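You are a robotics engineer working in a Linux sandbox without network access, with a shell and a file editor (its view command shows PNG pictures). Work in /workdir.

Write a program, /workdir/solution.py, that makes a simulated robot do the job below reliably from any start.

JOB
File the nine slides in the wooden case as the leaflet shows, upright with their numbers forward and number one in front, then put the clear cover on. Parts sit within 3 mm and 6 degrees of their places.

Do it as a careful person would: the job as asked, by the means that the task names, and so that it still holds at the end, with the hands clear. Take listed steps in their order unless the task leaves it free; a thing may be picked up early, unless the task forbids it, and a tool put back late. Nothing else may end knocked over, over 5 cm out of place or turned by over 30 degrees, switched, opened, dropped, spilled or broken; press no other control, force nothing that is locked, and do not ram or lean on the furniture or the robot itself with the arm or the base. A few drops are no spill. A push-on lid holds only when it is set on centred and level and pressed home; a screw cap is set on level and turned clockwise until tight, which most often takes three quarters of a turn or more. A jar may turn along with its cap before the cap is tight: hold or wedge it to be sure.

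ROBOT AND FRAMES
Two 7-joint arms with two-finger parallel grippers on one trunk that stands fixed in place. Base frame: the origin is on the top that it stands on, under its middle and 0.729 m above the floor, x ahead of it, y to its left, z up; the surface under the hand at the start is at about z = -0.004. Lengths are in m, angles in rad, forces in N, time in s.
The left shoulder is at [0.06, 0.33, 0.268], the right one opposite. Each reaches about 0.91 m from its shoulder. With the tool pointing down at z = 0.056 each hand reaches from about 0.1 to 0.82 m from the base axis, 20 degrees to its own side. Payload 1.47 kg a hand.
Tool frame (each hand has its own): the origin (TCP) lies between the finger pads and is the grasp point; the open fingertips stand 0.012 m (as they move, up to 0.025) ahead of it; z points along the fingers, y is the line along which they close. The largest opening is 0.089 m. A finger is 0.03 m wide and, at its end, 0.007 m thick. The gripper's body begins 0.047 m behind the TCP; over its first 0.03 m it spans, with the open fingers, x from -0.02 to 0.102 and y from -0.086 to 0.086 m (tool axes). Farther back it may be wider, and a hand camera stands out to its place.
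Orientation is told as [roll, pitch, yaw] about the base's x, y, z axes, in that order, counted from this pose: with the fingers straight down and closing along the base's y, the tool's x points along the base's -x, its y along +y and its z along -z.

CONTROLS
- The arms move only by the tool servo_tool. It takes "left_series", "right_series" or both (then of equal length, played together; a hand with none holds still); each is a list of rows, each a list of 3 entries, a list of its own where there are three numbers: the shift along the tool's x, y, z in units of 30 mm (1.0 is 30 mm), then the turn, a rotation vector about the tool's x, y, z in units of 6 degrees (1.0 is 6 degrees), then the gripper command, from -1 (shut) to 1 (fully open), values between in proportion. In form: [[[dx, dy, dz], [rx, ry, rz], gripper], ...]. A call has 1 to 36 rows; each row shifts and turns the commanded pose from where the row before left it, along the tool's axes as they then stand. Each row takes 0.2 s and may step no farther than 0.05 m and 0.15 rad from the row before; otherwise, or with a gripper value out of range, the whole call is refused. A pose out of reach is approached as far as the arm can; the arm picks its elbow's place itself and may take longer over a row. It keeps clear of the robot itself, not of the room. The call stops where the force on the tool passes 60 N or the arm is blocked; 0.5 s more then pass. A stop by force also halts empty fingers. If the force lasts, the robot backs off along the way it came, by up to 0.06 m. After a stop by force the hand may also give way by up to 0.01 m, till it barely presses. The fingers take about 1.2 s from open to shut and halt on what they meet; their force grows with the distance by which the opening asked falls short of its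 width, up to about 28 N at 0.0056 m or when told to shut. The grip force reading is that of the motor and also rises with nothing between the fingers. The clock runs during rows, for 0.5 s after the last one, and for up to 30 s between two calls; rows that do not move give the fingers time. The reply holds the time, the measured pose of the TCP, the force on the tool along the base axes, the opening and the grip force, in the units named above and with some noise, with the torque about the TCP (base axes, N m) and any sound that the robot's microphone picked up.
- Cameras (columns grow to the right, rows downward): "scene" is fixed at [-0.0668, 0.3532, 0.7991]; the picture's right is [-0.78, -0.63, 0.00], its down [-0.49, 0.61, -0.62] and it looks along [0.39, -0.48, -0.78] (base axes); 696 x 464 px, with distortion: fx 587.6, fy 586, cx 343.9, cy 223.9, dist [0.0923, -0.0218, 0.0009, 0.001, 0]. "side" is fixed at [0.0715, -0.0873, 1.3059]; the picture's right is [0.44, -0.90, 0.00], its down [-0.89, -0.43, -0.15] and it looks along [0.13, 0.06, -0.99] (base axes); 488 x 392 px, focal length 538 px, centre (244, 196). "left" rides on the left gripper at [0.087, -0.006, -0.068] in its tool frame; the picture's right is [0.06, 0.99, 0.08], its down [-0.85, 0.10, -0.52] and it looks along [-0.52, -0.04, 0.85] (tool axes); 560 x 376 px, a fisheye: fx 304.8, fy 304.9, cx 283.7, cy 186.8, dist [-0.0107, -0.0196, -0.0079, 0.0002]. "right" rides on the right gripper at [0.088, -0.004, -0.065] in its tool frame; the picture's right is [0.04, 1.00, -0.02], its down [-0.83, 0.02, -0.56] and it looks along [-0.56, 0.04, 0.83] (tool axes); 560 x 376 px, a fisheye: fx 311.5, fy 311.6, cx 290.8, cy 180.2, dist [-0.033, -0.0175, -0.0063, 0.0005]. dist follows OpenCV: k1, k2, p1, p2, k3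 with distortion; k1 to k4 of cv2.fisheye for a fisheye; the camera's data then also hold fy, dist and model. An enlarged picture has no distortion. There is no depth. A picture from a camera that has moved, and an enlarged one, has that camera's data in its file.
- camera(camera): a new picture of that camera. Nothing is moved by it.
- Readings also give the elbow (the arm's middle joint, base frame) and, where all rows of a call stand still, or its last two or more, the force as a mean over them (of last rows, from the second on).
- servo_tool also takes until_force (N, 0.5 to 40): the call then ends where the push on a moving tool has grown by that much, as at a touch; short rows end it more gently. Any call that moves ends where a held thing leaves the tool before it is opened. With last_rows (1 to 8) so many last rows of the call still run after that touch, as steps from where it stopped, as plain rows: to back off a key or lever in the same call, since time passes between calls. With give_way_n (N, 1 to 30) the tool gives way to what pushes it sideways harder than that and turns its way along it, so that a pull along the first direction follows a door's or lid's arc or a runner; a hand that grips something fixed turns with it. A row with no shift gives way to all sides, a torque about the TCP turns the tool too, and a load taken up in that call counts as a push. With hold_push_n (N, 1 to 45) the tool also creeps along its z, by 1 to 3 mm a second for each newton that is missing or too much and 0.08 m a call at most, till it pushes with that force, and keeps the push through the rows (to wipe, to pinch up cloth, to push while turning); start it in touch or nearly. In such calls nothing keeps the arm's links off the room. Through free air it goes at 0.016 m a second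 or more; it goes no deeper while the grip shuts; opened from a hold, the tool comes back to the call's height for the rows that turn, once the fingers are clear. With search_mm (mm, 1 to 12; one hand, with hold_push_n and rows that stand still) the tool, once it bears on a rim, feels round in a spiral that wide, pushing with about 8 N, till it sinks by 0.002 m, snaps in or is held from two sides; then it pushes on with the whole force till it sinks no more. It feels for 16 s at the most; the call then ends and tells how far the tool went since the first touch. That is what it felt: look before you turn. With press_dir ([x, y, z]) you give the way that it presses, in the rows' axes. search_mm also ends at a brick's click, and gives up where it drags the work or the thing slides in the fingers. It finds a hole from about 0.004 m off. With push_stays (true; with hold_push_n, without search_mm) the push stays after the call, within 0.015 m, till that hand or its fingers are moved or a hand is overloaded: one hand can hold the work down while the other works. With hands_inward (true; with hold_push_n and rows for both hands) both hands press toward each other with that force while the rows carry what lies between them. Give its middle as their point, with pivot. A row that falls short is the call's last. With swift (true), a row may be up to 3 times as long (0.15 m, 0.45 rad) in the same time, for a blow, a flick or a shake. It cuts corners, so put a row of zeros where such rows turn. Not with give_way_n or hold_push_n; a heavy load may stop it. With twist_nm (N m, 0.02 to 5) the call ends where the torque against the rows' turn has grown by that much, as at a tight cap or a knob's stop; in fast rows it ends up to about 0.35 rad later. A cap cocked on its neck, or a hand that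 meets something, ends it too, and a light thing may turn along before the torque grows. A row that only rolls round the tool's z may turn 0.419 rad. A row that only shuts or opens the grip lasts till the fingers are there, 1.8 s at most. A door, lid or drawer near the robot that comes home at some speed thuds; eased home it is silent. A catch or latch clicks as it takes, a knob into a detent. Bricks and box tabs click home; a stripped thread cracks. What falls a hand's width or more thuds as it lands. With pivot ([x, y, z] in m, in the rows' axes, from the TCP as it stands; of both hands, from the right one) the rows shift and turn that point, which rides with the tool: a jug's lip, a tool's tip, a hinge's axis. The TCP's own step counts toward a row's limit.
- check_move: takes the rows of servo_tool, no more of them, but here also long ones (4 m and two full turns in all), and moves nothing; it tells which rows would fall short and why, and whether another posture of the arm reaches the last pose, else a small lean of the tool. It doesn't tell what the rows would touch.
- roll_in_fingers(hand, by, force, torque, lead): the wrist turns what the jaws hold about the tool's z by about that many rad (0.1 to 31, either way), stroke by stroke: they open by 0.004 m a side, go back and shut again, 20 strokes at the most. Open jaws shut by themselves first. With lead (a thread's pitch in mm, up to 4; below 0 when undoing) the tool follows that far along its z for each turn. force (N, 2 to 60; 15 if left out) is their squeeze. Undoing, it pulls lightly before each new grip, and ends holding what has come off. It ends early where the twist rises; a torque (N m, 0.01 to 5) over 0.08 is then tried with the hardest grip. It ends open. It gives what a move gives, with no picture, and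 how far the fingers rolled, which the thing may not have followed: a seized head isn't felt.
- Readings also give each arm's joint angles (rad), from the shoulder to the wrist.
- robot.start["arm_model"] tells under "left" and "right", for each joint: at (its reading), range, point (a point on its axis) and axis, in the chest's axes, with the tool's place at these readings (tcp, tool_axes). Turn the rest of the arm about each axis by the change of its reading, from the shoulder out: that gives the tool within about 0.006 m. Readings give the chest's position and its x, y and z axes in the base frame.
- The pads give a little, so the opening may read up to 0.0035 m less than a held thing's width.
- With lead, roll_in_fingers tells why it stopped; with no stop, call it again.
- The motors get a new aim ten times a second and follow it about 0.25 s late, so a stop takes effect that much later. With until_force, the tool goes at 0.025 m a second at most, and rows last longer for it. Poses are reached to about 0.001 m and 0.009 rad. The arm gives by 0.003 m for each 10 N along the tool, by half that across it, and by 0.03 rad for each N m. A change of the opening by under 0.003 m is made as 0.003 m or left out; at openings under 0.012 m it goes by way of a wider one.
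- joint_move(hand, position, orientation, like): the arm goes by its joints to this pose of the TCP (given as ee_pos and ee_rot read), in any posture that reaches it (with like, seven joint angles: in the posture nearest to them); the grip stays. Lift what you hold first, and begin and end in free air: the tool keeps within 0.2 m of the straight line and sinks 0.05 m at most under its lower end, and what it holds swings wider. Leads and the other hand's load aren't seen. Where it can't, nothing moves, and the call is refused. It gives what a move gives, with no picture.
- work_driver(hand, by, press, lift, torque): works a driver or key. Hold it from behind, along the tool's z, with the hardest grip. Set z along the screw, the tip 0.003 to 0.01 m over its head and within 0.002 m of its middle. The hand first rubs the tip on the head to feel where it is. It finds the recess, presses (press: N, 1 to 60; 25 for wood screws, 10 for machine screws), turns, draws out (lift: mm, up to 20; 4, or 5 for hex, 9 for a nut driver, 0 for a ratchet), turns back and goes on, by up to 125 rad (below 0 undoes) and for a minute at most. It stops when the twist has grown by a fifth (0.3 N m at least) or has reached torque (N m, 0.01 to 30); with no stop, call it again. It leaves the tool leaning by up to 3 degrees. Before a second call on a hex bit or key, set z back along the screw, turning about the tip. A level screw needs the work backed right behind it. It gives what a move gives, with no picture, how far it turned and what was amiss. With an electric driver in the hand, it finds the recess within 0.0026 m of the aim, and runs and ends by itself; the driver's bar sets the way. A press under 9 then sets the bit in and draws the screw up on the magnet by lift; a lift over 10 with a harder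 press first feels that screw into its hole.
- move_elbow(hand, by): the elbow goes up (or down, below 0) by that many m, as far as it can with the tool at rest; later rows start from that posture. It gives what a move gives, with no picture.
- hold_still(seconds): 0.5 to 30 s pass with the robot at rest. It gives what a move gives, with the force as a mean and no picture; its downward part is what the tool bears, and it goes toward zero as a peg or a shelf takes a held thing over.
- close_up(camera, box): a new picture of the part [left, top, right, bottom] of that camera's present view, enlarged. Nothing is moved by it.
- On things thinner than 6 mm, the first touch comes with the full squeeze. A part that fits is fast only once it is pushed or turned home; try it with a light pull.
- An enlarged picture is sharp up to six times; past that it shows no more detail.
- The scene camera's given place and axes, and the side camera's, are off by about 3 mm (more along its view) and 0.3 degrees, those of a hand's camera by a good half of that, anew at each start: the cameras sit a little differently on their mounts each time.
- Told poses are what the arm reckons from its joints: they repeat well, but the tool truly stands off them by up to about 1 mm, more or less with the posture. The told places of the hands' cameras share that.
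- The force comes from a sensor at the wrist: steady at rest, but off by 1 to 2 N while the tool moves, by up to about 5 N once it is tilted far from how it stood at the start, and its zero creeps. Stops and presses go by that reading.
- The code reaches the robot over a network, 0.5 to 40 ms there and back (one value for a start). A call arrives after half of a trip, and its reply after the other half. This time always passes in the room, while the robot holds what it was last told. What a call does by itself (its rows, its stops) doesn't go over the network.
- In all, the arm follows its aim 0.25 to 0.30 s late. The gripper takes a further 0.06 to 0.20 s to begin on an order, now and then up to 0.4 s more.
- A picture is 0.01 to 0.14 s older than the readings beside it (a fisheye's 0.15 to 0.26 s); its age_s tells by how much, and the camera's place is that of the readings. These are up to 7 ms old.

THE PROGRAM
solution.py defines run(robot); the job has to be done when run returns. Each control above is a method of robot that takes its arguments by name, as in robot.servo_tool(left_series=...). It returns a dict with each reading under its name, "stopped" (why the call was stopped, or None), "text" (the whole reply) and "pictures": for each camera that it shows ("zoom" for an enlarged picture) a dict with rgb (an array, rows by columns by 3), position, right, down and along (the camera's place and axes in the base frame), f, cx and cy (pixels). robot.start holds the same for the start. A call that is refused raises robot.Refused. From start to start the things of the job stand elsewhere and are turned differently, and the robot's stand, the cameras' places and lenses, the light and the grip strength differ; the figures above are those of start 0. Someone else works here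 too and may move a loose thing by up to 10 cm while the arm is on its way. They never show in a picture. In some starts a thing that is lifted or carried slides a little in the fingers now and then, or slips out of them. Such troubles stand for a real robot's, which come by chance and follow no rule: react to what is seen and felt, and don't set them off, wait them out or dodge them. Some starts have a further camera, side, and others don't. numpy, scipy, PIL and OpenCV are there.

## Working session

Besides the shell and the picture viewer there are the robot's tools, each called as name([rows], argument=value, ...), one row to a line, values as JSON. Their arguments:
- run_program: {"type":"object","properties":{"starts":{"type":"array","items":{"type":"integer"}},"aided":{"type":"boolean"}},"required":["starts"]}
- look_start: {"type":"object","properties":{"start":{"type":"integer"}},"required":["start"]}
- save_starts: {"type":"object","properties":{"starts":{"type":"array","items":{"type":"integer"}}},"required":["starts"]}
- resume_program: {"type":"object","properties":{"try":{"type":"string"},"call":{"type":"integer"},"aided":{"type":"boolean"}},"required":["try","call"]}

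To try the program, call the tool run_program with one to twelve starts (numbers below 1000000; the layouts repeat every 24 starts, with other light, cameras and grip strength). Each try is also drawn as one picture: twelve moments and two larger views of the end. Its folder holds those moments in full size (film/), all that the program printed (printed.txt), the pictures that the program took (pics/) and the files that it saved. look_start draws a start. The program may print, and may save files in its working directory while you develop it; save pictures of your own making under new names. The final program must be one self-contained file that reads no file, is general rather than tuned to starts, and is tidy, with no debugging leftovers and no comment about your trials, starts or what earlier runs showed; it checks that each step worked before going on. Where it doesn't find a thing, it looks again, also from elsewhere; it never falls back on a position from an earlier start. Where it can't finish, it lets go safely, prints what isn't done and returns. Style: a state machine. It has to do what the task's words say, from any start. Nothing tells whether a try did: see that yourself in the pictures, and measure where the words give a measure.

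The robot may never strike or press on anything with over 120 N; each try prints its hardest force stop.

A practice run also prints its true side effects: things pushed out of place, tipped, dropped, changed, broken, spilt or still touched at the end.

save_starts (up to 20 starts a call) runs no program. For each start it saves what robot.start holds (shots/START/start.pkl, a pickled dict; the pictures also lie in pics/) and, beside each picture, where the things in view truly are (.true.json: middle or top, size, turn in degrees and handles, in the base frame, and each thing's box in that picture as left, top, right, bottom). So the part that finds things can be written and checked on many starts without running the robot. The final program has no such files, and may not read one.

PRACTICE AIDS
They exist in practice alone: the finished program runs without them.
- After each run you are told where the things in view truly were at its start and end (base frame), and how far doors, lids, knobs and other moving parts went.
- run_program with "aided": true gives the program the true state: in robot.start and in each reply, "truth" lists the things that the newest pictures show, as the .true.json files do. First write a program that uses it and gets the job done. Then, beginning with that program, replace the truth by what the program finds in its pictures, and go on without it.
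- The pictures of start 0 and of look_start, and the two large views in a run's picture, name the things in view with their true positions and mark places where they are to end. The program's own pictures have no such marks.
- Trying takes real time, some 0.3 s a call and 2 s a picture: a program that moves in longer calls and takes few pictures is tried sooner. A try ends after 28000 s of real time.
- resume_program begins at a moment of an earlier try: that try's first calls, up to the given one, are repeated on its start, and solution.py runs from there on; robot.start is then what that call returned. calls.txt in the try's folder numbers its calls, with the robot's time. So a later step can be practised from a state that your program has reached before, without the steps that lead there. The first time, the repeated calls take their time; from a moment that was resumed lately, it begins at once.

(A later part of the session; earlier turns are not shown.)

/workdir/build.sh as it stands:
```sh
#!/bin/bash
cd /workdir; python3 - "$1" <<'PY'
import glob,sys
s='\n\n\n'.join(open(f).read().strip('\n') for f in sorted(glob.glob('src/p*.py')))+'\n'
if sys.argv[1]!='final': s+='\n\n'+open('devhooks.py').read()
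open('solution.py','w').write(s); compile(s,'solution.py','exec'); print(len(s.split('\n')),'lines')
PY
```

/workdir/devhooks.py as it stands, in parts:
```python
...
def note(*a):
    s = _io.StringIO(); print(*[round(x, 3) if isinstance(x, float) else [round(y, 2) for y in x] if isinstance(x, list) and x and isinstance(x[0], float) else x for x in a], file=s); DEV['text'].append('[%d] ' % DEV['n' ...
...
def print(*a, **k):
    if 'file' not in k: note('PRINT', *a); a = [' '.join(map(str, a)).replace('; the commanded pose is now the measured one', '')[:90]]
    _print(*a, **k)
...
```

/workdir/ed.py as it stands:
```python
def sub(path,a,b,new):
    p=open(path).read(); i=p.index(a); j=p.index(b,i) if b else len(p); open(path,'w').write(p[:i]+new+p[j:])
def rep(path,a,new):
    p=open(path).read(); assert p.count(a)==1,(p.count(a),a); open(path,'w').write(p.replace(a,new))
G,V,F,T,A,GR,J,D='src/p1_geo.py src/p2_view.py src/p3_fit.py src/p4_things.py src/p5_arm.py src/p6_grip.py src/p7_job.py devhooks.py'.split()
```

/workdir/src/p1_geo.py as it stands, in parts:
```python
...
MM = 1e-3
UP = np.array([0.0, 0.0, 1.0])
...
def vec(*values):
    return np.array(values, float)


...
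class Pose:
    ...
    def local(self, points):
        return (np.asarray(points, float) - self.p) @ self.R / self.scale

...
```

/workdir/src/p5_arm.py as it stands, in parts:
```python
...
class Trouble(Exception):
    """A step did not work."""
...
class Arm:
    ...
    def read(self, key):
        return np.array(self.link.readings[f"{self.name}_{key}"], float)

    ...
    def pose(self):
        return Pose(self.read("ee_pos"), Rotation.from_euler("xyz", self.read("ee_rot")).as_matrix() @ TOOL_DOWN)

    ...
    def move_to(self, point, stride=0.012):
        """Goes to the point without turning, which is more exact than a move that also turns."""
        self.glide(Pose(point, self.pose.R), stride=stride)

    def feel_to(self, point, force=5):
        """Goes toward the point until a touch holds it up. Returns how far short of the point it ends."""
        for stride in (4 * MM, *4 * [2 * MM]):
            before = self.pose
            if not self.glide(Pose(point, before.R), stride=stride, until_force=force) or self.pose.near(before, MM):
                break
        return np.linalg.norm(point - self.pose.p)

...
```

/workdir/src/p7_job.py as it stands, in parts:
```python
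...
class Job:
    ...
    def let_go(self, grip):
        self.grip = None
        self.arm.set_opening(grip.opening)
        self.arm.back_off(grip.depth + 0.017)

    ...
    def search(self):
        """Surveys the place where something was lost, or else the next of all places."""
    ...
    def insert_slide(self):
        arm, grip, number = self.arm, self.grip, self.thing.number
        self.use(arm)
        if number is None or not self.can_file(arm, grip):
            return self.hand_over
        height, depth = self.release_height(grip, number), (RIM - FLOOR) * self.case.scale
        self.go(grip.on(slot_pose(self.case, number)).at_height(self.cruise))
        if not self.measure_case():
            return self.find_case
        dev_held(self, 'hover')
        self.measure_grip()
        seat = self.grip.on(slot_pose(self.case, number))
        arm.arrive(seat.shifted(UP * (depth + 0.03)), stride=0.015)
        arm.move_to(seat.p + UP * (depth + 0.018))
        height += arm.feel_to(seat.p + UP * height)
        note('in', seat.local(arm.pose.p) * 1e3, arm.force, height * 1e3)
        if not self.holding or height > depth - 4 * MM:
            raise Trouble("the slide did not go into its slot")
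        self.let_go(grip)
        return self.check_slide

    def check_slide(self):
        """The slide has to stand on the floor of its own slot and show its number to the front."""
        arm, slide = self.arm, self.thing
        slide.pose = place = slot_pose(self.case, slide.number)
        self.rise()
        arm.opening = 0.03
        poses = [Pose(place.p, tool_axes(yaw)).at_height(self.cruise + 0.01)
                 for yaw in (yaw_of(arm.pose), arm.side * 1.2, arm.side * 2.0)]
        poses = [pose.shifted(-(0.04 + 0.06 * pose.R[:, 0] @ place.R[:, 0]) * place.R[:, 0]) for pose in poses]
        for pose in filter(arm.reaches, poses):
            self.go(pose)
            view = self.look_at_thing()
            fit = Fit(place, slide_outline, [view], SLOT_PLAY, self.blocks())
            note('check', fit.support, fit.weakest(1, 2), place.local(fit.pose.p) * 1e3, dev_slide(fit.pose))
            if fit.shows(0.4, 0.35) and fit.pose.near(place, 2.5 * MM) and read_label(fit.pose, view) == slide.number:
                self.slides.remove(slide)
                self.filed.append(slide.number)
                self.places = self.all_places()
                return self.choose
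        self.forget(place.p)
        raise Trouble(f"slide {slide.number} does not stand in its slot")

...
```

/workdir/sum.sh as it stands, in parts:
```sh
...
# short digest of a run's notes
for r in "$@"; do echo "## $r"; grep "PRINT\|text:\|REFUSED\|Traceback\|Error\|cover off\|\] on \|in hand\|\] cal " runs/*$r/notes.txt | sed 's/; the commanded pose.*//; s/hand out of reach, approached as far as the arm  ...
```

run_program(starts=[25,31,32,33,35,37,39,42,43,47], aided=true)

```text
start 25: the program ran to its end; ended at 554 s after 417 calls; force stops 0; side effects: none; picture: runs/018_start25/film.png
truly, at the start (base frame, m): wooden slide case middle [0.296, -0.029, 0.02], turned -88.0 degrees; red lecture slide middle [0.282, 0.057, 0.026], turned -86.0 degrees; yellow lecture slide middle [0.304, 0.149, 0.026], turned -100.0 degrees; blue lecture slide middle [0.315, -0.247, 0.026], turned 87.0 degrees; white lecture slide middle [0.338, 0.165, 0.026], turned 93.0 degrees; green lecture slide middle [0.373, 0.076, 0.026], turned 98.0 degrees; orange lecture slide middle [0.239, 0.13, 0.026], turned -80.0 degrees; black lecture slide middle [0.238, 0.068, 0.026], turned 91.0 degrees; pink lecture slide middle [0.261, -0.239, 0.026], turned -86.0 degrees; teal lecture slide middle [0.37, -0.244, 0.026], turned 92.0 degrees; clear slide cover middle [0.306, -0.137, 0.028], turned 89.0 degrees; pocket diary middle [0.456, 0.29, 0.004], turned -162.0 degrees; lecture slide leaflet middle [0.533, -0.083, 0.129], turned -95.0 degrees; disc player play key middle [0.601, 0.209, 0.037], slid to -0.0 (shut 0.0, open 0.002); black folder middle [0.573, -0.46, 0.22], turned -90.0 degrees; blue folder middle [0.577, -0.465, 0.248], turned -89.0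 degrees
truly, at the end (base frame, m): wooden slide case middle [0.296, -0.029, 0.02], turned -88.0 degrees; red lecture slide middle [0.226, -0.032, 0.037], turned -88.0 degrees; yellow lecture slide middle [0.244, -0.03, 0.037], turned -88.0 degrees; blue lecture slide middle [0.261, -0.03, 0.037], turned -88.0 degrees; white lecture slide middle [0.278, -0.029, 0.037], turned -88.0 degrees; green lecture slide middle [0.295, -0.029, 0.037], turned -88.0 degrees; orange lecture slide middle [0.313, -0.029, 0.037], turned -88.0 degrees; black lecture slide middle [0.33, -0.029, 0.037], turned -88.0 degrees; pink lecture slide middle [0.348, -0.027, 0.037], turned -88.0 degrees; teal lecture slide middle [0.365, -0.027, 0.037], turned -88.0 degrees; clear slide cover middle [0.296, -0.029, 0.053], turned 92.0 degrees; blue folder middle [0.577, -0.465, 0.248], turned -89.0 degrees; stack of papers middle [0.577, -0.463, 0.233], turned -90.0 degrees; black folder middle [0.573, -0.46, 0.22], turned -90.0 degrees; stack of papers middle [0.571, -0.464, 0.206], turned -91.0 degrees; black folder middle [0.58, -0.462, 0.193], turned -90.0 degrees
truly, parts that move: disc player play key slides from 0 (shut) to 2 (open) mm: -0 at the start, -0 to -0 on the way, -0 at the end; radio aerial turns from 0 (shut) to 115 (open) degrees: -0 at the start, -0 to -0 on the way, -0 at the end; radio tuning dial turns from 0 (shut) to 280 (open) degrees: 35 at the start, 35 to 35 on the way, 35 at the end
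filed [9, 8, 7, 6, 5, 4, 3, 2, 1] covered True calls 417

start 31: the program ran to its end; ended at 608 s after 438 calls; force stops 0; side effects: none; picture: runs/018_start31/film.png
truly, at the start (base frame, m): wooden slide case middle [0.286, 0.089, 0.015], turned -93.0 degrees; red lecture slide middle [0.255, -0.134, 0.021], turned 96.0 degrees; yellow lecture slide middle [0.234, 0.184, 0.021], turned 87.0 degrees; blue lecture slide middle [0.347, 0.254, 0.021], turned -103.0 degrees; white lecture slide middle [0.222, -0.117, 0.021], turned 98.0 degrees; green lecture slide middle [0.372, 0.188, 0.021], turned -83.0 degrees; orange lecture slide middle [0.292, 0.189, 0.021], turned 87.0 degrees; black lecture slide middle [0.321, 0.258, 0.021], turned 97.0 degrees; pink lecture slide middle [0.36, -0.121, 0.021], turned 90.0 degrees; teal lecture slide middle [0.255, 0.263, 0.021], turned 103.0 degrees; clear slide cover middle [0.28, -0.029, 0.023], turned -81.0 degrees; lecture slide leaflet middle [0.555, 0.024, 0.124], turned -90.0 degrees; disc player play key middle [0.593, 0.31, 0.032], slid to -0.0 (shut 0.0, open 0.002); folded glasses middle [0.645, 0.43, 0.054], turned -61.0 degrees; pocket diary middle [0.4, 0.453, -0.001], turned -92.0 degrees; disc player lid middle [0.648, 0.43, 0.027], turned to -0.0 degrees (shut 0.0, open 75.0)
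truly, at the end (base frame, m): wooden slide case middle [0.286, 0.089, 0.015], turned -93.0 degrees; red lecture slide middle [0.217, 0.093, 0.032], turned -93.0 degrees; yellow lecture slide middle [0.234, 0.092, 0.032], turned -93.0 degrees; blue lecture slide middle [0.252, 0.091, 0.032], turned -93.0 degrees; white lecture slide middle [0.269, 0.089, 0.032], turned -93.0 degrees; green lecture slide middle [0.286, 0.089, 0.032], turned -93.0 degrees; orange lecture slide middle [0.304, 0.088, 0.032], turned -93.0 degrees; black lecture slide middle [0.32, 0.086, 0.032], turned -93.0 degrees; pink lecture slide middle [0.338, 0.086, 0.032], turned -93.0 degrees; teal lecture slide middle [0.355, 0.084, 0.032], turned -93.0 degrees; clear slide cover middle [0.286, 0.089, 0.048], turned -93.0 degrees; blue folder middle [0.567, -0.363, 0.244], turned -90.0 degrees; stack of papers middle [0.567, -0.36, 0.23], turned -90.0 degrees; black folder middle [0.569, -0.358, 0.217], turned -91.0 degrees; stack of papers middle [0.567, -0.36, 0.204], turned -92.0 degrees; black folder middle [0.567, -0.359, 0.19], turned -91.0 degrees
truly, parts that move: disc player play key slides from 0 (shut) to 2 (open) mm: -0 at the start, -0 to -0 on the way, -0 at the end; disc player lid turns from 0 (shut) to 75 (open) degrees: -0 at the start, -0 to -0 on the way, -0 at the end; radio aerial tip slides from 0 (shut) to 170 (open) mm: 0 at the start, 0 to 0 on the way, 0 at the end
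filed [9, 8, 7, 6, 5, 4, 3, 2, 1] covered True calls 438

start 32: the program ran to its end; ended at 572 s after 427 calls; force stops 0; side effects: none; picture: runs/018_start32/film.png
truly, at the start (base frame, m): wooden slide case middle [0.291, -0.024, 0.017], turned -87.0 degrees; red lecture slide middle [0.294, 0.159, 0.024], turned 91.0 degrees; yellow lecture slide middle [0.321, -0.238, 0.024], turned -81.0 degrees; blue lecture slide middle [0.367, 0.078, 0.024], turned 86.0 degrees; white lecture slide middle [0.232, 0.145, 0.024], turned -92.0 degrees; green lecture slide middle [0.301, 0.062, 0.024], turned -90.0 degrees; orange lecture slide middle [0.349, 0.155, 0.024], turned 93.0 degrees; black lecture slide middle [0.235, 0.073, 0.024], turned 81.0 degrees; pink lecture slide middle [0.343, -0.249, 0.024], turned -104.0 degrees; teal lecture slide middle [0.22, -0.235, 0.024], turned 84.0 degrees; clear slide cover middle [0.297, -0.155, 0.026], turned 97.0 degrees; blue folder middle [0.585, -0.43, 0.246], turned -87.0 degrees; stack of papers middle [0.586, -0.427, 0.231], turned -88.0 degrees; black folder middle [0.587, -0.425, 0.218], turned -88.0 degrees; stack of papers middle [0.586, -0.426, 0.205], turned -89.0 degrees; black folder middle [0.585, -0.425, 0.192], turned -89.0 degrees
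truly, at the end (base frame, m): wooden slide case middle [0.292, -0.024, 0.017], turned -87.0 degrees; red lecture slide middle [0.224, -0.027, 0.034], turned -87.0 degrees; yellow lecture slide middle [0.241, -0.026, 0.034], turned -87.0 degrees; blue lecture slide middle [0.258, -0.025, 0.034], turned -88.0 degrees; white lecture slide middle [0.275, -0.025, 0.034], turned -87.0 degrees; green lecture slide middle [0.292, -0.025, 0.034], turned -87.0 degrees; orange lecture slide middle [0.309, -0.023, 0.034], turned -87.0 degrees; black lecture slide middle [0.325, -0.023, 0.034], turned -87.0 degrees; pink lecture slide middle [0.342, -0.022, 0.034], turned -87.0 degrees; teal lecture slide middle [0.359, -0.022, 0.034], turned -87.0 degrees; clear slide cover middle [0.292, -0.024, 0.05], turned 93.0 degrees; blue folder middle [0.585, -0.43, 0.246], turned -87.0 degrees; stack of papers middle [0.586, -0.427, 0.231], turned -88.0 degrees; black folder middle [0.587, -0.425, 0.218], turned -88.0 degrees; stack of papers middle [0.586, -0.426, 0.205], turned -89.0 degrees; black folder middle [0.585, -0.425, 0.192], turned -89.0 degrees
truly, parts that move: radio aerial tip slides from 0 (shut) to 170 (open) mm: 0 at the start, 0 to 0 on the way, 0 at the end; radio aerial turns from 0 (shut) to 115 (open) degrees: -0 at the start, -0 to -0 on the way, -0 at the end; disc player play key slides from 0 (shut) to 2 (open) mm: -0 at the start, -0 to -0 on the way, -0 at the end; radio tuning dial turns from 0 (shut) to 280 (open) degrees: 35 at the start, 35 to 35 on the way, 35 at the end
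filed [9, 8, 7, 6, 5, 4, 3, 2, 1] covered True calls 427

start 33: the program ran to its end; ended at 553 s after 410 calls; force stops 0; side effects: none; picture: runs/018_start33/film.png
truly, at the start (base frame, m): wooden slide case middle [0.302, 0.025, 0.023], turned -85.0 degrees; red lecture slide middle [0.36, 0.132, 0.03], turned 95.0 degrees; yellow lecture slide middle [0.225, 0.119, 0.03], turned -85.0 degrees; blue lecture slide middle [0.352, 0.213, 0.03], turned 95.0 degrees; white lecture slide middle [0.292, 0.126, 0.03], turned -85.0 degrees; green lecture slide middle [0.237, -0.213, 0.03], turned -80.0 degrees; orange lecture slide middle [0.206, 0.197, 0.03], turned 90.0 degrees; black lecture slide middle [0.285, 0.207, 0.03], turned -85.0 degrees; pink lecture slide middle [0.342, -0.184, 0.03], turned -99.0 degrees; teal lecture slide middle [0.39, -0.186, 0.03], turned -85.0 degrees; clear slide cover middle [0.313, -0.094, 0.032], turned 95.0 degrees; lecture slide leaflet middle [0.572, -0.018, 0.132], turned -84.0 degrees; pocket diary middle [0.346, 0.347, 0.007], turned -64.0 degrees; disc player play key middle [0.575, 0.269, 0.04], slid to -0.0 (shut 0.0, open 0.002); slide sorting board middle [0.304, 0.001, 0.008], turned -85.0 degrees; folded glasses middle [0.612, 0.393, 0.062], turned -55.0 degrees
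truly, at the end (base frame, m): wooden slide case middle [0.302, 0.025, 0.023], turned -85.0 degrees; red lecture slide middle [0.232, 0.019, 0.04], turned -85.0 degrees; yellow lecture slide middle [0.25, 0.019, 0.04], turned -84.0 degrees; blue lecture slide middle [0.267, 0.021, 0.04], turned -85.0 degrees; white lecture slide middle [0.284, 0.024, 0.04], turned -85.0 degrees; green lecture slide middle [0.302, 0.025, 0.04], turned -84.0 degrees; orange lecture slide middle [0.319, 0.026, 0.04], turned -84.0 degrees; black lecture slide middle [0.336, 0.028, 0.04], turned -85.0 degrees; pink lecture slide middle [0.354, 0.029, 0.04], turned -85.0 degrees; teal lecture slide middle [0.371, 0.032, 0.04], turned -85.0 degrees; clear slide cover middle [0.302, 0.025, 0.057], turned 95.0 degrees; blue folder middle [0.622, -0.404, 0.248], turned -83.0 degrees; stack of papers middle [0.622, -0.401, 0.235], turned -84.0 degrees; black folder middle [0.623, -0.399, 0.222], turned -84.0 degrees; stack of papers middle [0.622, -0.401, 0.209], turned -86.0 degrees; black folder middle [0.622, -0.399, 0.196], turned -85.0 degrees
truly, parts that move: disc player play key slides from 0 (shut) to 2 (open) mm: -0 at the start, -0 to -0 on the way, -0 at the end; radio aerial tip slides from 0 (shut) to 170 (open) mm: 0 at the start, 0 to 0 on the way, 0 at the end; radio aerial turns from 0 (shut) to 115 (open) degrees: -0 at the start, -0 to -0 on the way, -0 at the end
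filed [9, 8, 7, 6, 5, 4, 3, 2, 1] covered True calls 410

start 35: the program ran to its end; ended at 763 s after 554 calls; force stops 0; side effects: none; picture: runs/018_start35/film.png
truly, at the start (base frame, m): wooden slide case middle [0.292, 0.002, 0.022], turned -87.0 degrees; red lecture slide middle [0.302, -0.195, 0.029], turned 86.0 degrees; yellow lecture slide middle [0.358, -0.193, 0.029], turned -91.0 degrees; blue lecture slide middle [0.297, 0.121, 0.029], turned 89.0 degrees; white lecture slide middle [0.364, 0.12, 0.029], turned -91.0 degrees; green lecture slide middle [0.212, -0.202, 0.029], turned -85.0 degrees; orange lecture slide middle [0.231, 0.123, 0.029], turned -91.0 degrees; black lecture slide middle [0.299, 0.201, 0.029], turned 89.0 degrees; pink lecture slide middle [0.26, 0.194, 0.029], turned -71.0 degrees; teal lecture slide middle [0.352, 0.185, 0.029], turned -82.0 degrees; clear slide cover middle [0.3, -0.104, 0.031], turned 94.0 degrees; lecture slide leaflet middle [0.519, -0.014, 0.132], turned -91.0 degrees; black folder middle [0.587, -0.391, 0.233], turned -89.0 degrees; stack of papers middle [0.591, -0.394, 0.246], turned -89.0 degrees; blue folder middle [0.592, -0.397, 0.262], turned -88.0 degrees; stack of papers middle [0.586, -0.395, 0.219], turned -90.0 degrees
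truly, at the end (base frame, m): wooden slide case middle [0.293, 0.001, 0.022], turned -87.0 degrees; red lecture slide middle [0.224, -0.003, 0.039], turned -87.0 degrees; yellow lecture slide middle [0.241, -0.001, 0.039], turned -87.0 degrees; blue lecture slide middle [0.259, -0.001, 0.039], turned -87.0 degrees; white lecture slide middle [0.276, 0.0, 0.039], turned -87.0 degrees; green lecture slide middle [0.293, 0.001, 0.039], turned -87.0 degrees; orange lecture slide middle [0.31, 0.002, 0.039], turned -87.0 degrees; black lecture slide middle [0.327, 0.002, 0.039], turned -87.0 degrees; pink lecture slide middle [0.344, 0.004, 0.039], turned -87.0 degrees; teal lecture slide middle [0.361, 0.004, 0.039], turned -87.0 degrees; clear slide cover middle [0.292, 0.001, 0.055], turned 93.0 degrees; blue folder middle [0.592, -0.397, 0.262], turned -88.0 degrees; stack of papers middle [0.591, -0.394, 0.246], turned -89.0 degrees; black folder middle [0.587, -0.391, 0.233], turned -89.0 degrees; stack of papers middle [0.586, -0.395, 0.219], turned -90.0 degrees; black folder middle [0.596, -0.392, 0.206], turned -89.0 degrees
truly, parts that move: radio aerial tip slides from 0 (shut) to 170 (open) mm: 0 at the start, 0 to 0 on the way, 0 at the end; radio aerial turns from 0 (shut) to 115 (open) degrees: -0 at the start, -0 to -0 on the way, -0 at the end
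insert_slide: stopped in row 7 (left hand): the held thing left the tool
take_slide: the fingers did not get hold of it
take_slide: stopped in row 6 (right hand): the held thing left the tool
take_cover: stopped in row 6 (right hand): the held thing left the tool
filed [9, 8, 7, 6, 5, 4, 3, 2, 1] covered True calls 554

start 37: the program ran to its end; ended at 625 s after 436 calls; force stops 0; side effects: none; picture: runs/018_start37/film.png
truly, at the start (base frame, m): wooden slide case middle [0.294, 0.06, 0.014], turned -95.0 degrees; red lecture slide middle [0.322, -0.165, 0.021], turned -89.0 degrees; yellow lecture slide middle [0.322, 0.238, 0.021], turned 81.0 degrees; blue lecture slide middle [0.321, 0.147, 0.021], turned 79.0 degrees; white lecture slide middle [0.229, -0.137, 0.021], turned 70.0 degrees; green lecture slide middle [0.381, 0.137, 0.021], turned 79.0 degrees; orange lecture slide middle [0.231, 0.246, 0.021], turned 76.0 degrees; black lecture slide middle [0.36, 0.224, 0.021], turned 94.0 degrees; pink lecture slide middle [0.25, 0.148, 0.021], turned 87.0 degrees; teal lecture slide middle [0.274, -0.156, 0.021], turned -95.0 degrees; clear slide cover middle [0.295, -0.061, 0.022], turned 82.0 degrees; wide window handle middle [0.874, -0.177, 0.344], turned to 0.0 degrees (shut 0.0, open 90.0); narrow window handle middle [0.866, -0.252, 0.344], turned to 0.0 degrees (shut 0.0, open 90.0); sponge middle [0.673, -0.209, 0.007]; black folder middle [0.54, -0.416, 0.223], turned -95.0 degrees; stack of papers middle [0.535, -0.416, 0.236], turned -95.0 degrees
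truly, at the end (base frame, m): wooden slide case middle [0.294, 0.061, 0.014], turned -95.0 degrees; red lecture slide middle [0.225, 0.068, 0.031], turned -96.0 degrees; yellow lecture slide middle [0.243, 0.065, 0.031], turned -95.0 degrees; blue lecture slide middle [0.26, 0.063, 0.031], turned -95.0 degrees; white lecture slide middle [0.277, 0.063, 0.031], turned -95.0 degrees; green lecture slide middle [0.294, 0.061, 0.031], turned -95.0 degrees; orange lecture slide middle [0.312, 0.059, 0.031], turned -95.0 degrees; black lecture slide middle [0.329, 0.058, 0.031], turned -95.0 degrees; pink lecture slide middle [0.346, 0.055, 0.031], turned -95.0 degrees; teal lecture slide middle [0.363, 0.054, 0.031], turned -96.0 degrees; clear slide cover middle [0.295, 0.061, 0.048], turned 85.0 degrees; blue folder middle [0.538, -0.42, 0.249], turned -94.0 degrees; stack of papers middle [0.535, -0.416, 0.236], turned -95.0 degrees; black folder middle [0.54, -0.416, 0.223], turned -95.0 degrees; stack of papers middle [0.536, -0.418, 0.209], turned -96.0 degrees; black folder middle [0.541, -0.416, 0.196], turned -95.0 degrees
truly, parts that move: wide window handle turns from 0 (shut) to 90 (open) degrees: 0 at the start, 0 to 0 on the way, 0 at the end; narrow window handle turns from 0 (shut) to 90 (open) degrees: 0 at the start, 0 to 0 on the way, 0 at the end
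filed [9, 8, 7, 6, 5, 4, 3, 2, 1] covered True calls 436

start 39: the program ran to its end; ended at 620 s after 446 calls; force stops 0; side effects: none; picture: runs/018_start39/film.png
truly, at the start (base frame, m): wooden slide case middle [0.314, -0.106, 0.013], turned -93.0 degrees; red lecture slide middle [0.37, -0.014, 0.02], turned 98.0 degrees; yellow lecture slide middle [0.39, -0.314, 0.02], turned 73.0 degrees; blue lecture slide middle [0.268, 0.086, 0.02], turned 93.0 degrees; white lecture slide middle [0.379, 0.081, 0.02], turned 82.0 degrees; green lecture slide middle [0.311, 0.014, 0.02], turned -103.0 degrees; orange lecture slide middle [0.338, 0.065, 0.02], turned 78.0 degrees; black lecture slide middle [0.252, -0.004, 0.02], turned -93.0 degrees; pink lecture slide middle [0.253, -0.319, 0.02], turned -93.0 degrees; teal lecture slide middle [0.287, -0.299, 0.02], turned -93.0 degrees; clear slide cover middle [0.318, -0.213, 0.022], turned 95.0 degrees; stack of papers middle [0.574, -0.562, 0.232], turned -92.0 degrees; blue folder middle [0.573, -0.565, 0.245], turned -91.0 degrees; black folder middle [0.575, -0.56, 0.219], turned -92.0 degrees; stack of papers middle [0.574, -0.562, 0.206], turned -94.0 degrees; black folder middle [0.574, -0.56, 0.193], turned -93.0 degrees
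truly, at the end (base frame, m): wooden slide case middle [0.314, -0.106, 0.013], turned -93.0 degrees; red lecture slide middle [0.245, -0.103, 0.03], turned -93.0 degrees; yellow lecture slide middle [0.262, -0.104, 0.03], turned -93.0 degrees; blue lecture slide middle [0.28, -0.104, 0.03], turned -93.0 degrees; white lecture slide middle [0.297, -0.106, 0.03], turned -93.0 degrees; green lecture slide middle [0.314, -0.106, 0.03], turned -93.0 degrees; orange lecture slide middle [0.331, -0.107, 0.03], turned -93.0 degrees; black lecture slide middle [0.348, -0.108, 0.03], turned -93.0 degrees; pink lecture slide middle [0.365, -0.109, 0.03], turned -93.0 degrees; teal lecture slide middle [0.383, -0.11, 0.03], turned -93.0 degrees; clear slide cover middle [0.313, -0.107, 0.046], turned 87.0 degrees; blue folder middle [0.573, -0.565, 0.245], turned -91.0 degrees; stack of papers middle [0.574, -0.562, 0.232], turned -92.0 degrees; black folder middle [0.575, -0.56, 0.219], turned -92.0 degrees; stack of papers middle [0.574, -0.562, 0.206], turned -94.0 degrees; black folder middle [0.574, -0.56, 0.193], turned -93.0 degrees
truly, parts that move: disc player play key slides from 0 (shut) to 2 (open) mm: -0 at the start, -0 to -0 on the way, -0 at the end; radio aerial turns from 0 (shut) to 115 (open) degrees: -0 at the start, -0 to -0 on the way, -0 at the end; radio tuning dial turns from 0 (shut) to 280 (open) degrees: 35 at the start, 35 to 35 on the way, 35 at the end; radio volume dial turns from 0 (shut) to 240 (open) degrees: 0 at the start, 0 to 0 on the way, 0 at the end; radio power switch slides from 0 (shut) to 14 (open) mm: 0 at the start, 0 to 0 on the way, 0 at the end
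take_slide: stopped in row 5 (right hand): the held thing left the tool
filed [9, 8, 7, 6, 5, 4, 3, 2, 1] covered True calls 446

start 42: the program ran to its end; ended at 695 s after 497 calls; force stops 0; side effects: none; picture: runs/018_start42/film.png
truly, at the start (base frame, m): 
truly, at the end (base frame, m): wooden slide case middle [0.267, -0.074, 0.017], turned -88.0 degrees; red lecture slide middle [0.199, -0.076, 0.034], turned -88.0 degrees; yellow lecture slide middle [0.216, -0.076, 0.034], turned -88.0 degrees; blue lecture slide middle [0.233, -0.074, 0.034], turned -88.0 degrees; white lecture slide middle [0.25, -0.075, 0.034], turned -88.0 degrees; green lecture slide middle [0.267, -0.074, 0.034], turned -89.0 degrees; orange lecture slide middle [0.284, -0.074, 0.034], turned -88.0 degrees; black lecture slide middle [0.3, -0.073, 0.034], turned -88.0 degrees; pink lecture slide middle [0.317, -0.072, 0.034], turned -88.0 degrees; teal lecture slide middle [0.334, -0.071, 0.034], turned -88.0 degrees; clear slide cover middle [0.266, -0.074, 0.05], turned 92.0 degrees; blue folder middle [0.579, -0.476, 0.253], turned -85.0 degrees; stack of papers middle [0.576, -0.473, 0.239], turned -86.0 degrees; black folder middle [0.581, -0.471, 0.226], turned -86.0 degrees; stack of papers middle [0.581, -0.473, 0.213], turned -87.0 degrees; black folder middle [0.58, -0.472, 0.199], turned -86.0 degrees
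truly, parts that move: radio aerial turns from 0 (shut) to 115 (open) degrees: -0 at the start, -0 to -0 on the way, -0 at the end; radio tuning dial turns from 0 (shut) to 280 (open) degrees: 35 at the start, 35 to 35 on the way, 35 at the end; radio volume dial turns from 0 (shut) to 240 (open) degrees: 0 at the start, 0 to 0 on the way, 0 at the end
take_slide: stopped in row 5 (right hand): the held thing left the tool
insert_slide: the slide did not go into its slot
filed [9, 8, 7, 6, 5, 4, 3, 2, 1] covered True calls 497

start 43: the program ran to its end; ended at 774 s after 525 calls; force stops 0; side effects: none; picture: runs/018_start43/film.png
truly, at the start (base frame, m): wooden slide case middle [0.308, -0.014, 0.018], turned -88.0 degrees; red lecture slide middle [0.317, 0.077, 0.025], turned -86.0 degrees; yellow lecture slide middle [0.369, -0.218, 0.025], turned 88.0 degrees; blue lecture slide middle [0.249, 0.064, 0.025], turned 79.0 degrees; white lecture slide middle [0.329, -0.217, 0.025], turned -88.0 degrees; green lecture slide middle [0.245, 0.173, 0.025], turned 93.0 degrees; orange lecture slide middle [0.33, 0.158, 0.025], turned 109.0 degrees; black lecture slide middle [0.383, 0.093, 0.025], turned 100.0 degrees; pink lecture slide middle [0.248, -0.231, 0.025], turned 92.0 degrees; teal lecture slide middle [0.369, 0.168, 0.025], turned 92.0 degrees; clear slide cover middle [0.312, -0.131, 0.027], turned -75.0 degrees; blue folder middle [0.622, -0.447, 0.252], turned -87.0 degrees; stack of papers middle [0.622, -0.444, 0.239], turned -87.0 degrees; black folder middle [0.624, -0.441, 0.227], turned -87.0 degrees; stack of papers middle [0.622, -0.443, 0.214], turned -89.0 degrees; black folder middle [0.622, -0.442,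 0.201], turned -88.0 degrees
truly, at the end (base frame, m): wooden slide case middle [0.308, -0.013, 0.018], turned -88.0 degrees; red lecture slide middle [0.239, -0.015, 0.035], turned -88.0 degrees; yellow lecture slide middle [0.256, -0.015, 0.035], turned -88.0 degrees; blue lecture slide middle [0.273, -0.014, 0.035], turned -88.0 degrees; white lecture slide middle [0.291, -0.014, 0.035], turned -88.0 degrees; green lecture slide middle [0.308, -0.012, 0.035], turned -88.0 degrees; orange lecture slide middle [0.325, -0.012, 0.035], turned -88.0 degrees; black lecture slide middle [0.342, -0.012, 0.035], turned -88.0 degrees; pink lecture slide middle [0.36, -0.011, 0.035], turned -88.0 degrees; teal lecture slide middle [0.377, -0.01, 0.035], turned -88.0 degrees; clear slide cover middle [0.308, -0.013, 0.052], turned -88.0 degrees; blue folder middle [0.622, -0.447, 0.252], turned -87.0 degrees; stack of papers middle [0.622, -0.444, 0.239], turned -87.0 degrees; black folder middle [0.624, -0.441, 0.227], turned -87.0 degrees; stack of papers middle [0.622, -0.443, 0.214], turned -89.0 degrees; black folder middle [0.622, -0.442, 0.201], turned -88.0 degrees
truly, parts that move: disc player play key slides from 0 (shut) to 2 (open) mm: -0 at the start, -0 to -0 on the way, -0 at the end; radio aerial turns from 0 (shut) to 115 (open) degrees: -0 at the start, -0 to -0 on the way, -0 at the end; radio tuning dial turns from 0 (shut) to 280 (open) degrees: 35 at the start, 35 to 35 on the way, 35 at the end
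take_slide: stopped in row 5 (right hand): the held thing left the tool
take_slide: stopped in row 5 (right hand): the held thing left the tool
filed [9, 8, 7, 6, 5, 4, 3, 2, 1] covered True calls 525

start 47: the program ran to its end; ended at 566 s after 419 calls; force stops 0; side effects: none; picture: runs/018_start47/film.png
truly, at the start (base frame, m): wooden slide case middle [0.295, 0.039, 0.021], turned -85.0 degrees; red lecture slide middle [0.21, 0.2, 0.027], turned -85.0 degrees; yellow lecture slide middle [0.313, -0.187, 0.027], turned -85.0 degrees; blue lecture slide middle [0.343, 0.213, 0.027], turned 95.0 degrees; white lecture slide middle [0.276, 0.206, 0.027], turned -85.0 degrees; green lecture slide middle [0.23, -0.203, 0.027], turned -85.0 degrees; orange lecture slide middle [0.364, 0.135, 0.027], turned -84.0 degrees; black lecture slide middle [0.392, -0.18, 0.027], turned 100.0 degrees; pink lecture slide middle [0.284, 0.127, 0.027], turned 95.0 degrees; teal lecture slide middle [0.217, 0.12, 0.027], turned -85.0 degrees; clear slide cover middle [0.297, -0.104, 0.029], turned 99.0 degrees; lecture slide leaflet middle [0.536, -0.021, 0.13], turned -86.0 degrees; slide sorting board middle [0.295, 0.003, 0.006], turned -85.0 degrees; stack of papers middle [0.609, -0.373, 0.242], turned -86.0 degrees; blue folder middle [0.613, -0.376, 0.255], turned -85.0 degrees; black folder middle [0.613, -0.371, 0.229], turned -85.0 degrees
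truly, at the end (base frame, m): wooden slide case middle [0.295, 0.039, 0.021], turned -85.0 degrees; red lecture slide middle [0.227, 0.033, 0.038], turned -85.0 degrees; yellow lecture slide middle [0.244, 0.035, 0.038], turned -85.0 degrees; blue lecture slide middle [0.261, 0.036, 0.038], turned -85.0 degrees; white lecture slide middle [0.278, 0.037, 0.038], turned -85.0 degrees; green lecture slide middle [0.295, 0.039, 0.038], turned -85.0 degrees; orange lecture slide middle [0.312, 0.042, 0.038], turned -85.0 degrees; black lecture slide middle [0.329, 0.042, 0.038], turned -85.0 degrees; pink lecture slide middle [0.347, 0.044, 0.038], turned -85.0 degrees; teal lecture slide middle [0.364, 0.046, 0.038], turned -84.0 degrees; clear slide cover middle [0.295, 0.04, 0.054], turned 96.0 degrees; blue folder middle [0.613, -0.376, 0.255], turned -85.0 degrees; stack of papers middle [0.609, -0.373, 0.242], turned -86.0 degrees; black folder middle [0.613, -0.371, 0.229], turned -85.0 degrees; stack of papers middle [0.61, -0.374, 0.216], turned -86.0 degrees; black folder middle [0.613, -0.372, 0.203], turned -86.0 degrees
truly, parts that move: radio aerial tip slides from 0 (shut) to 170 (open) mm: 0 at the start, 0 to 0 on the way, 0 at the end; disc player play key slides from 0 (shut) to 2 (open) mm: -0 at the start, -0 to -0 on the way, -0 at the end; radio aerial turns from 0 (shut) to 115 (open) degrees: -0 at the start, -0 to -0 on the way, -0 at the end
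filed [9, 8, 7, 6, 5, 4, 3, 2, 1] covered True calls 419
```

```bash
cd /workdir && f(){ grep -v "\] plan\|\] label\|\] case \|== check\|\] views" | sed 's/; the commanded pose.*//; s/the force on the tool changed by as much as was asked/touch/' | cut -c1-150; }; echo "## 35"; grep -B5 -A36 "PRINT insert" runs/018_start35/notes.txt | f; echo ...; grep -B12 -A22 "PRINT take_slide: the fingers" runs/018_start35/notes.txt | f; echo ...;  grep -B5 -A20 "PRINT take_cover" runs/018_start35/notes.txt | f; echo "## 42";  grep -B14 -A10 "PRINT insert" runs/018_start42/notes.txt | f
```

```text
## 35
[208] fit [0.8, 0.81, 0.79] 0.792 seen 0.754 orange(0.2 -0.3 -0.1 | 0.4)
[212] at grip [-0.47 -0.86  0.28] [-0.76  2.69 -3.56] 1.024
[213] shut 0.003
[214] == insert_slide  t=282 left
[215]    stopped: servo_tool stopped in row 7 (left hand): the held thing left the tool
[215] PRINT insert_slide: stopped in row 7 (left hand): the held thing left the tool
[215] == recover  t=284 left
[217] == survey  t=286 left [0.31 0.   0.  ]
[230] slide 0.821 0.803 seen 0.863 orange(0.1 -0.4 -0.7 | 29.0) tilt 55/54 OK
[230] slide 0.719 0.676 seen 0.975 white(0.2 0.8 -0.3 | -0.0) OK
[230] slide 0.697 0.688 seen 0.968 blue(-0.2 0.9 -1.6 | -179.4) OK
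[230] slide 0.632 0.162 seen 0.53 teal(12.9 0.1 -21.1 | -0.2) tilt 176/0 no
[230] slide 0.558 0.437 seen 0.445 teal(1.2 -1.1 10.1 | -179.7) tilt 174/0 no
[230] slide 0.503 0.484 seen 0.425 pink(5.3 -1.8 3.7 | -176.7) tilt 49/0 no
[230] slide 0.467 0.188 seen 0.257 pink(-5.3 9.4 -27.7 | 56.9) tilt 76/0 no
[230] cover 0.8 err(0.0 -0.4 -1.8 | -0.3) tilt 0.0/0
[230] == read_slide  t=305 left
[235] fit [0.76] 0.685 seen 0.793 orange(1.0 -1.0 0.3 | 28.8) tilt 55/54
[235] == take_slide  t=321 right
[248] fit [0.81, 0.86, 0.86] 0.825 seen 0.807 orange(0.1 -0.2 -0.1 | 29.1) tilt 54/54
[252]    stopped: servo_tool stopped in row 6 (left hand): touch
[253]    stopped: servo_tool stopped in row 3 (left hand): touch
[253] at grip [ 0.2   0.49 -5.53] [ 1.49 -6.26 -0.62] 5.56
[255] PRINT take_slide: the fingers did not get hold of it
[255] == recover  t=354 left
[257] == take_slide  t=356 left
[266] fit [0.88, 0.82, 0.74] 0.707 seen 0.449 orange(0.1 -0.3 -0.2 | 29.2) tilt 54/54
[270] at grip [-0.01 -0.14 -0.31] [2.2  0.18 1.48] 0.345
[271] shut 0.048
[272] == insert_slide  t=379 left
[272] == hand_over  t=379 left
[272] meeting [0.33 0.   0.13] 0.003 [  0.   -12.    30.27] [ 0.65 -0.27 -0.    2.7   1.32  0.62 -0.45] [ 0.66 -0.26 -0.01  2.72  1.37  0.61  1.33]
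[280] fit [0.8, 0.79] 0.729 seen 0.773 orange(0.8 -0.2 1.1 | 11.0) tilt 43/43
...
[230] == read_slide  t=305 left
[235] fit [0.76] 0.685 seen 0.793 orange(1.0 -1.0 0.3 | 28.8) tilt 55/54
[235] == take_slide  t=321 right
[248] fit [0.81, 0.86, 0.86] 0.825 seen 0.807 orange(0.1 -0.2 -0.1 | 29.1) tilt 54/54
[252]    stopped: servo_tool stopped in row 6 (left hand): touch
[253]    stopped: servo_tool stopped in row 3 (left hand): touch
[253] at grip [ 0.2   0.49 -5.53] [ 1.49 -6.26 -0.62] 5.56
[255] PRINT take_slide: the fingers did not get hold of it
[255] == recover  t=354 left
[257] == take_slide  t=356 left
[266] fit [0.88, 0.82, 0.74] 0.707 seen 0.449 orange(0.1 -0.3 -0.2 | 29.2) tilt 54/54
[270] at grip [-0.01 -0.14 -0.31] [2.2  0.18 1.48] 0.345
[271] shut 0.048
[272] == insert_slide  t=379 left
[272] == hand_over  t=379 left
[272] meeting [0.33 0.   0.13] 0.003 [  0.   -12.    30.27] [ 0.65 -0.27 -0.    2.7   1.32  0.62 -0.45] [ 0.66 -0.26 -0.01  2.72  1.37  0.61  1.33]
[280] fit [0.8, 0.79] 0.729 seen 0.773 orange(0.8 -0.2 1.1 | 11.0) tilt 43/43
[284] at grip [-0.26  0.35 -0.41] [-2.2  -0.96  4.89] 0.6
[285] shut 0.003
[287] == insert_slide  t=400 right
[292] held hover w 0.0033 orange(0.7 0.2 0.8 | 0.1)
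[295] in [ -0.28  -0.09 -12.96] [-0.4 -0.2  0.6] 13.298
[301] check 0.796 0.763 [-0.23  0.23 -0.42] orange(0.4 -0.2 0.9 | -0.0)
[301] == take_slide  t=418 right
...
[498] fit [0.72, 0.79, 0.78] 0.757 seen 0.931 err(-0.0 0.2 0.3 | -0.0) tilt 0.3/0
[502] at grip [-0.12  0.15 -0.6 ] [ 3.44  6.66 -5.32] 0.626
[503] shut 0.065
[504]    stopped: servo_tool stopped in row 6 (right hand): the held thing left the tool
[504] PRINT take_cover: stopped in row 6 (right hand): the held thing left the tool
[504] == recover  t=696 right
[506] == survey  t=698 right [ 0.3  -0.1   0.01]
[519] cover 0.714 err(0.1 -0.2 -1.0 | -0.2) tilt 0.0/0
[519] == take_cover  t=718 right
[528] fit [0.75, 0.82, 0.8] 0.785 seen 0.928 err(0.2 -0.1 0.3 | -0.2) tilt 0.4/0
[532] at grip [-0.24  0.19  0.67] [ 0.04 -1.68  1.41] 0.734
[533] shut 0.065
[534] == put_cover  t=737 right
[537] held hover w 0.0653 err(1.7 -0.6 0.7 | -0.0) tilt 0.3/0
[539]    stopped: servo_tool stopped in row 13 (right hand): touch
[540]    stopped: servo_tool stopped in row 3 (right hand): touch
[540] on [0.06 0.12 0.41] [ 0.7 -0.6  0.3]
[552] fit [0.76, 0.72, 0.76] 0.744 seen 1.0 err(0.5 -0.1 1.0 | -0.2) tilt 1.5/0
[552] cover off [-0.49  0.48  0.01] [-18.37  19.2    1.57]
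## 42
[296] at grip [ 0.64 -0.1   3.38] [-1.33  2.05 -2.52] -3.108
[297] shut 0.047
[298] == insert_slide  t=426 right
[298] == hand_over  t=426 right
[298] meeting [ 0.33 -0.05  0.13] 0.003 [ 0.    0.   29.94] [ 0.6  -0.33 -0.    2.75  1.09  0.6   1.28] [ 0.87 -0.14 -0.02  2.56  1.15  0.45 -0.15]
[306] fit [0.87, 0.87] 0.789 seen 0.636 teal(-4.5 19.4 95.4 | 88.7) tilt 35/0
[310] at grip [0.04 0.77 0.45] [-0.53  1.25  4.04] 0.892
[311] shut 0.003
[313] == insert_slide  t=447 left
[318] held hover w 0.0030 green(0.4 1.1 -0.2 | 0.1)
[321]    stopped: servo_tool stopped in row 7 (left hand): touch
[322]    stopped: servo_tool stopped in row 3 (left hand): touch
[322] in [  0.02  -0.18 -19.86] [0.  0.5 1. ] 19.862
[322] PRINT insert_slide: the slide did not go into its slot
[322] == recover  t=462 left
[324] == insert_slide  t=464 left
[327] held hover w 0.0030 green(0.0 1.0 -1.2 | 0.1)
[330]    stopped: servo_tool stopped in row 7 (left hand): touch
[331] in [ -0.48   0.12 -14.66] [0.3 1.8 1.3] 14.822
[337] check 0.925 0.888 [ 0.01 -0.25  0.01] green(-0.3 -0.1 1.5 | 0.9)
[337] == take_slide  t=478 left
```

```bash
cd /workdir && grep -h "\] in \[" runs/01[5-8]*/notes.txt | awk '{print int($NF)}' | sort -n | uniq -c | tr '\n' ';'; echo; python3 - <<'E'
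import re,glob,numpy as np
rows=[]
for f in sorted(glob.glob('runs/01[5-8]*/notes.txt')):
    L=open(f).read().split('\n')
    for i,l in enumerate(L):
        if '] in [' in l:
            prev=L[max(0,i-6):i]
            c=[p for p in prev if '] case ' in p]; h=[p for p in prev if 'held hover' in p]
            if not c or not h: continue
            ce=np.array(re.search(r'err\(([^|]*)\|',c[-1]).group(1).split(),float); he=np.array(re.search(r'\(([^|]*)\|',h[-1]).group(1).split(),float)
            off=np.array(re.search(r'in \[([^\]]*)\]',l).group(1).split(),float)
            n=sum('stopped' in p for p in prev[prev.index(h[-1]):])
            rows.append([n,*(he-ce),*off,float(l.split()[-1])])
R=np.array(rows); np.set_printoptions(suppress=True,precision=2,linewidth=150)
print(len(R)); print(R[R[:,0]>0]); ok=R[R[:,0]==0]; print(np.percentile(ok,[2,16,50,84,98],axis=0))
E
```

```text
     20 2;      4 3;      1 9;      2 12;     59 13;    118 14;     11 15;      1 16;      1 19;      1 20;      1 21;      1 22;
220
[[  2.    -1.1    0.3    0.4   -2.37  -0.44  -9.41   9.71]
 [  2.     1.6   -0.7    0.8   -1.57  -0.05 -13.89  13.99]
 [  1.    -1.     0.7   -0.1    0.86  -0.24 -12.37  14.1 ]
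 [  1.     0.4   -0.1    0.9    0.5   -0.13 -14.02  14.51]
 [  2.    -0.3    1.4   -0.4    0.44  -0.08 -21.06  21.07]
 [  1.     0.    -0.4    0.1    0.29  -0.16 -15.03  15.09]
 [  2.     0.8   -0.4    0.    -0.07   0.08 -20.36  20.36]
 [  1.     0.5   -0.4    0.2   -0.43  -0.24  -2.58   2.76]
 [  2.     0.1   -0.1    1.3    0.17   0.84 -22.06  22.11]
 [  1.     0.8   -0.2    1.3   -0.08   0.34 -13.46  14.64]
 [  1.   -17.3   -0.8   75.3    0.11  -0.13 -14.87  14.89]
 [  1.     0.     0.8   -0.6   -0.4   -0.01 -12.92  13.41]
 [  2.     0.5    0.6   -1.     0.02  -0.18 -19.86  19.86]
 [  1.     0.3    0.8   -2.    -0.48   0.12 -14.66  14.82]
 [  1.     0.2   -0.5   -0.1    0.59  -0.72 -13.51  14.06]
 [  1.    -0.5    0.5   -0.6    0.41  -0.46 -14.62  14.88]
 [  1.    -0.4   -0.1    0.1    0.09   0.17  -1.67   2.38]]
[[  0.   -16.88  -1.3   -0.9   -0.73  -0.69 -14.58   2.5 ]
 [  0.    -0.7   -0.6   -0.4   -0.41  -0.34 -14.21  13.38]
 [  0.    -0.1    0.     0.2   -0.01   0.02 -13.54  14.32]
 [  0.     0.5    0.6    0.9    0.36   0.32 -12.46  14.77]
 [  0.     1.     1.3   73.98   0.66   0.71  -1.51  15.28]]
```

```bash
cd /workdir && python3 - <<'E'
from ed import *
sub(J,"        arm.move_to(seat.p + UP * (depth + 0.018))","    def check_slide",'''        for x, y in ((0, 0), (-1, -1), (1, 1), (1, -1), (-1, 1)):
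            aim = seat.p + self.case.R @ vec(x, y, 0) * 0.8 * MM
            arm.move_to(aim + UP * (depth + 0.018))
            short = arm.feel_to(aim + UP * height)
            note('in', seat.local(arm.pose.p) * 1e3, arm.force, (height + short) * 1e3)
            if self.holding and (short < 2.5 * MM or height + short < depth / 2):
                self.let_go(grip)
                return self.check_slide
        raise Trouble("the slide did not go into its slot")

''')
E
./build.sh; sed -n '/def insert_slide/,/def check_slide/p' src/p7_job.py
```

```text
1771 lines
    def insert_slide(self):
        arm, grip, number = self.arm, self.grip, self.thing.number
        self.use(arm)
        if number is None or not self.can_file(arm, grip):
            return self.hand_over
        height, depth = self.release_height(grip, number), (RIM - FLOOR) * self.case.scale
        self.go(grip.on(slot_pose(self.case, number)).at_height(self.cruise))
        if not self.measure_case():
            return self.find_case
        dev_held(self, 'hover')
        self.measure_grip()
        seat = self.grip.on(slot_pose(self.case, number))
        arm.arrive(seat.shifted(UP * (depth + 0.03)), stride=0.015)
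        for x, y in ((0, 0), (-1, -1), (1, 1), (1, -1), (-1, 1)):
            aim = seat.p + self.case.R @ vec(x, y, 0) * 0.8 * MM
            arm.move_to(aim + UP * (depth + 0.018))
            short = arm.feel_to(aim + UP * height)
            note('in', seat.local(arm.pose.p) * 1e3, arm.force, (height + short) * 1e3)
            if self.holding and (short < 2.5 * MM or height + short < depth / 2):
                self.let_go(grip)
                return self.check_slide
        raise Trouble("the slide did not go into its slot")

    def check_slide(self):
```

```bash
cd /workdir && cat > build.sh <<'E'
#!/bin/bash
cd /workdir; python3 - "$1" <<'PY'
import glob,sys,re
s='\n\n\n'.join(open(f).read().strip('\n') for f in sorted(glob.glob('src/p*.py')))+'\n'
if sys.argv[1]=='final':
    s='\n'.join(l for l in s.split('\n') if not re.search(r'\bnote\(|\bdev_\w+\(',l))
    for i,l in enumerate(s.split('\n')):
        if len(l)>120: print('long',i+1,len(l),l.strip()[:70])
else:
    s+='\n\n'+open('devhooks.py').read()
    if sys.argv[1]: s+='\n'+open(sys.argv[1]).read()
open('solution.py','w').write(s); compile(s,'solution.py','exec'); print(len(s.split('\n')),'lines')
PY
E
./build.sh final; python3 -m pyflakes solution.py 2>&1 | head; grep -n "def insert_slide" -A3 solution.py | head -5
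```

```text
long 585 122 for z, weights in ((0.002, (-0.6, -0.6, -0.6)), (CASE_BODY[0][2], (1.5
long 600 121 sides.append(sum(plan.mean(image, way, (box[1][axis] * scale, 0, MM, 0
long 601 137 for image, box, weight in ((dark, PLINTH, 0.5), (np.where(to_eye @ out
long 622 124 for way, (distance, extent) in zip(yaw + np.arange(4) * np.pi / 2, 2 *
long 682 129 rim = np.vstack([grid([0], run, [-SLIDE[2], SLIDE[2]]), grid([0], [-SL
long 705 130 _, spins, places, _ = cv2.solvePnPGeneric(square, rays[:, :2] / rays[:
long 707 122 pose = Pose(view.eye + TOOL_DOWN @ place.ravel(), TOOL_DOWN @ turn(spi
long 739 122 sides = [(0, y + 0.005, x, 0.003), (0, -y - 0.005, x, 0.003), (x + 0.0
long 742 126 fits = [Fit(Pose(p, turn_z(yaw), scale), knob_outline, views, [0.004, 
1666 lines
python3.13: No module named pyflakes
1553:    def insert_slide(self):
1554-        arm, grip, number = self.arm, self.grip, self.thing.number
1555-        self.use(arm)
1556-        if number is None or not self.can_file(arm, grip):
```

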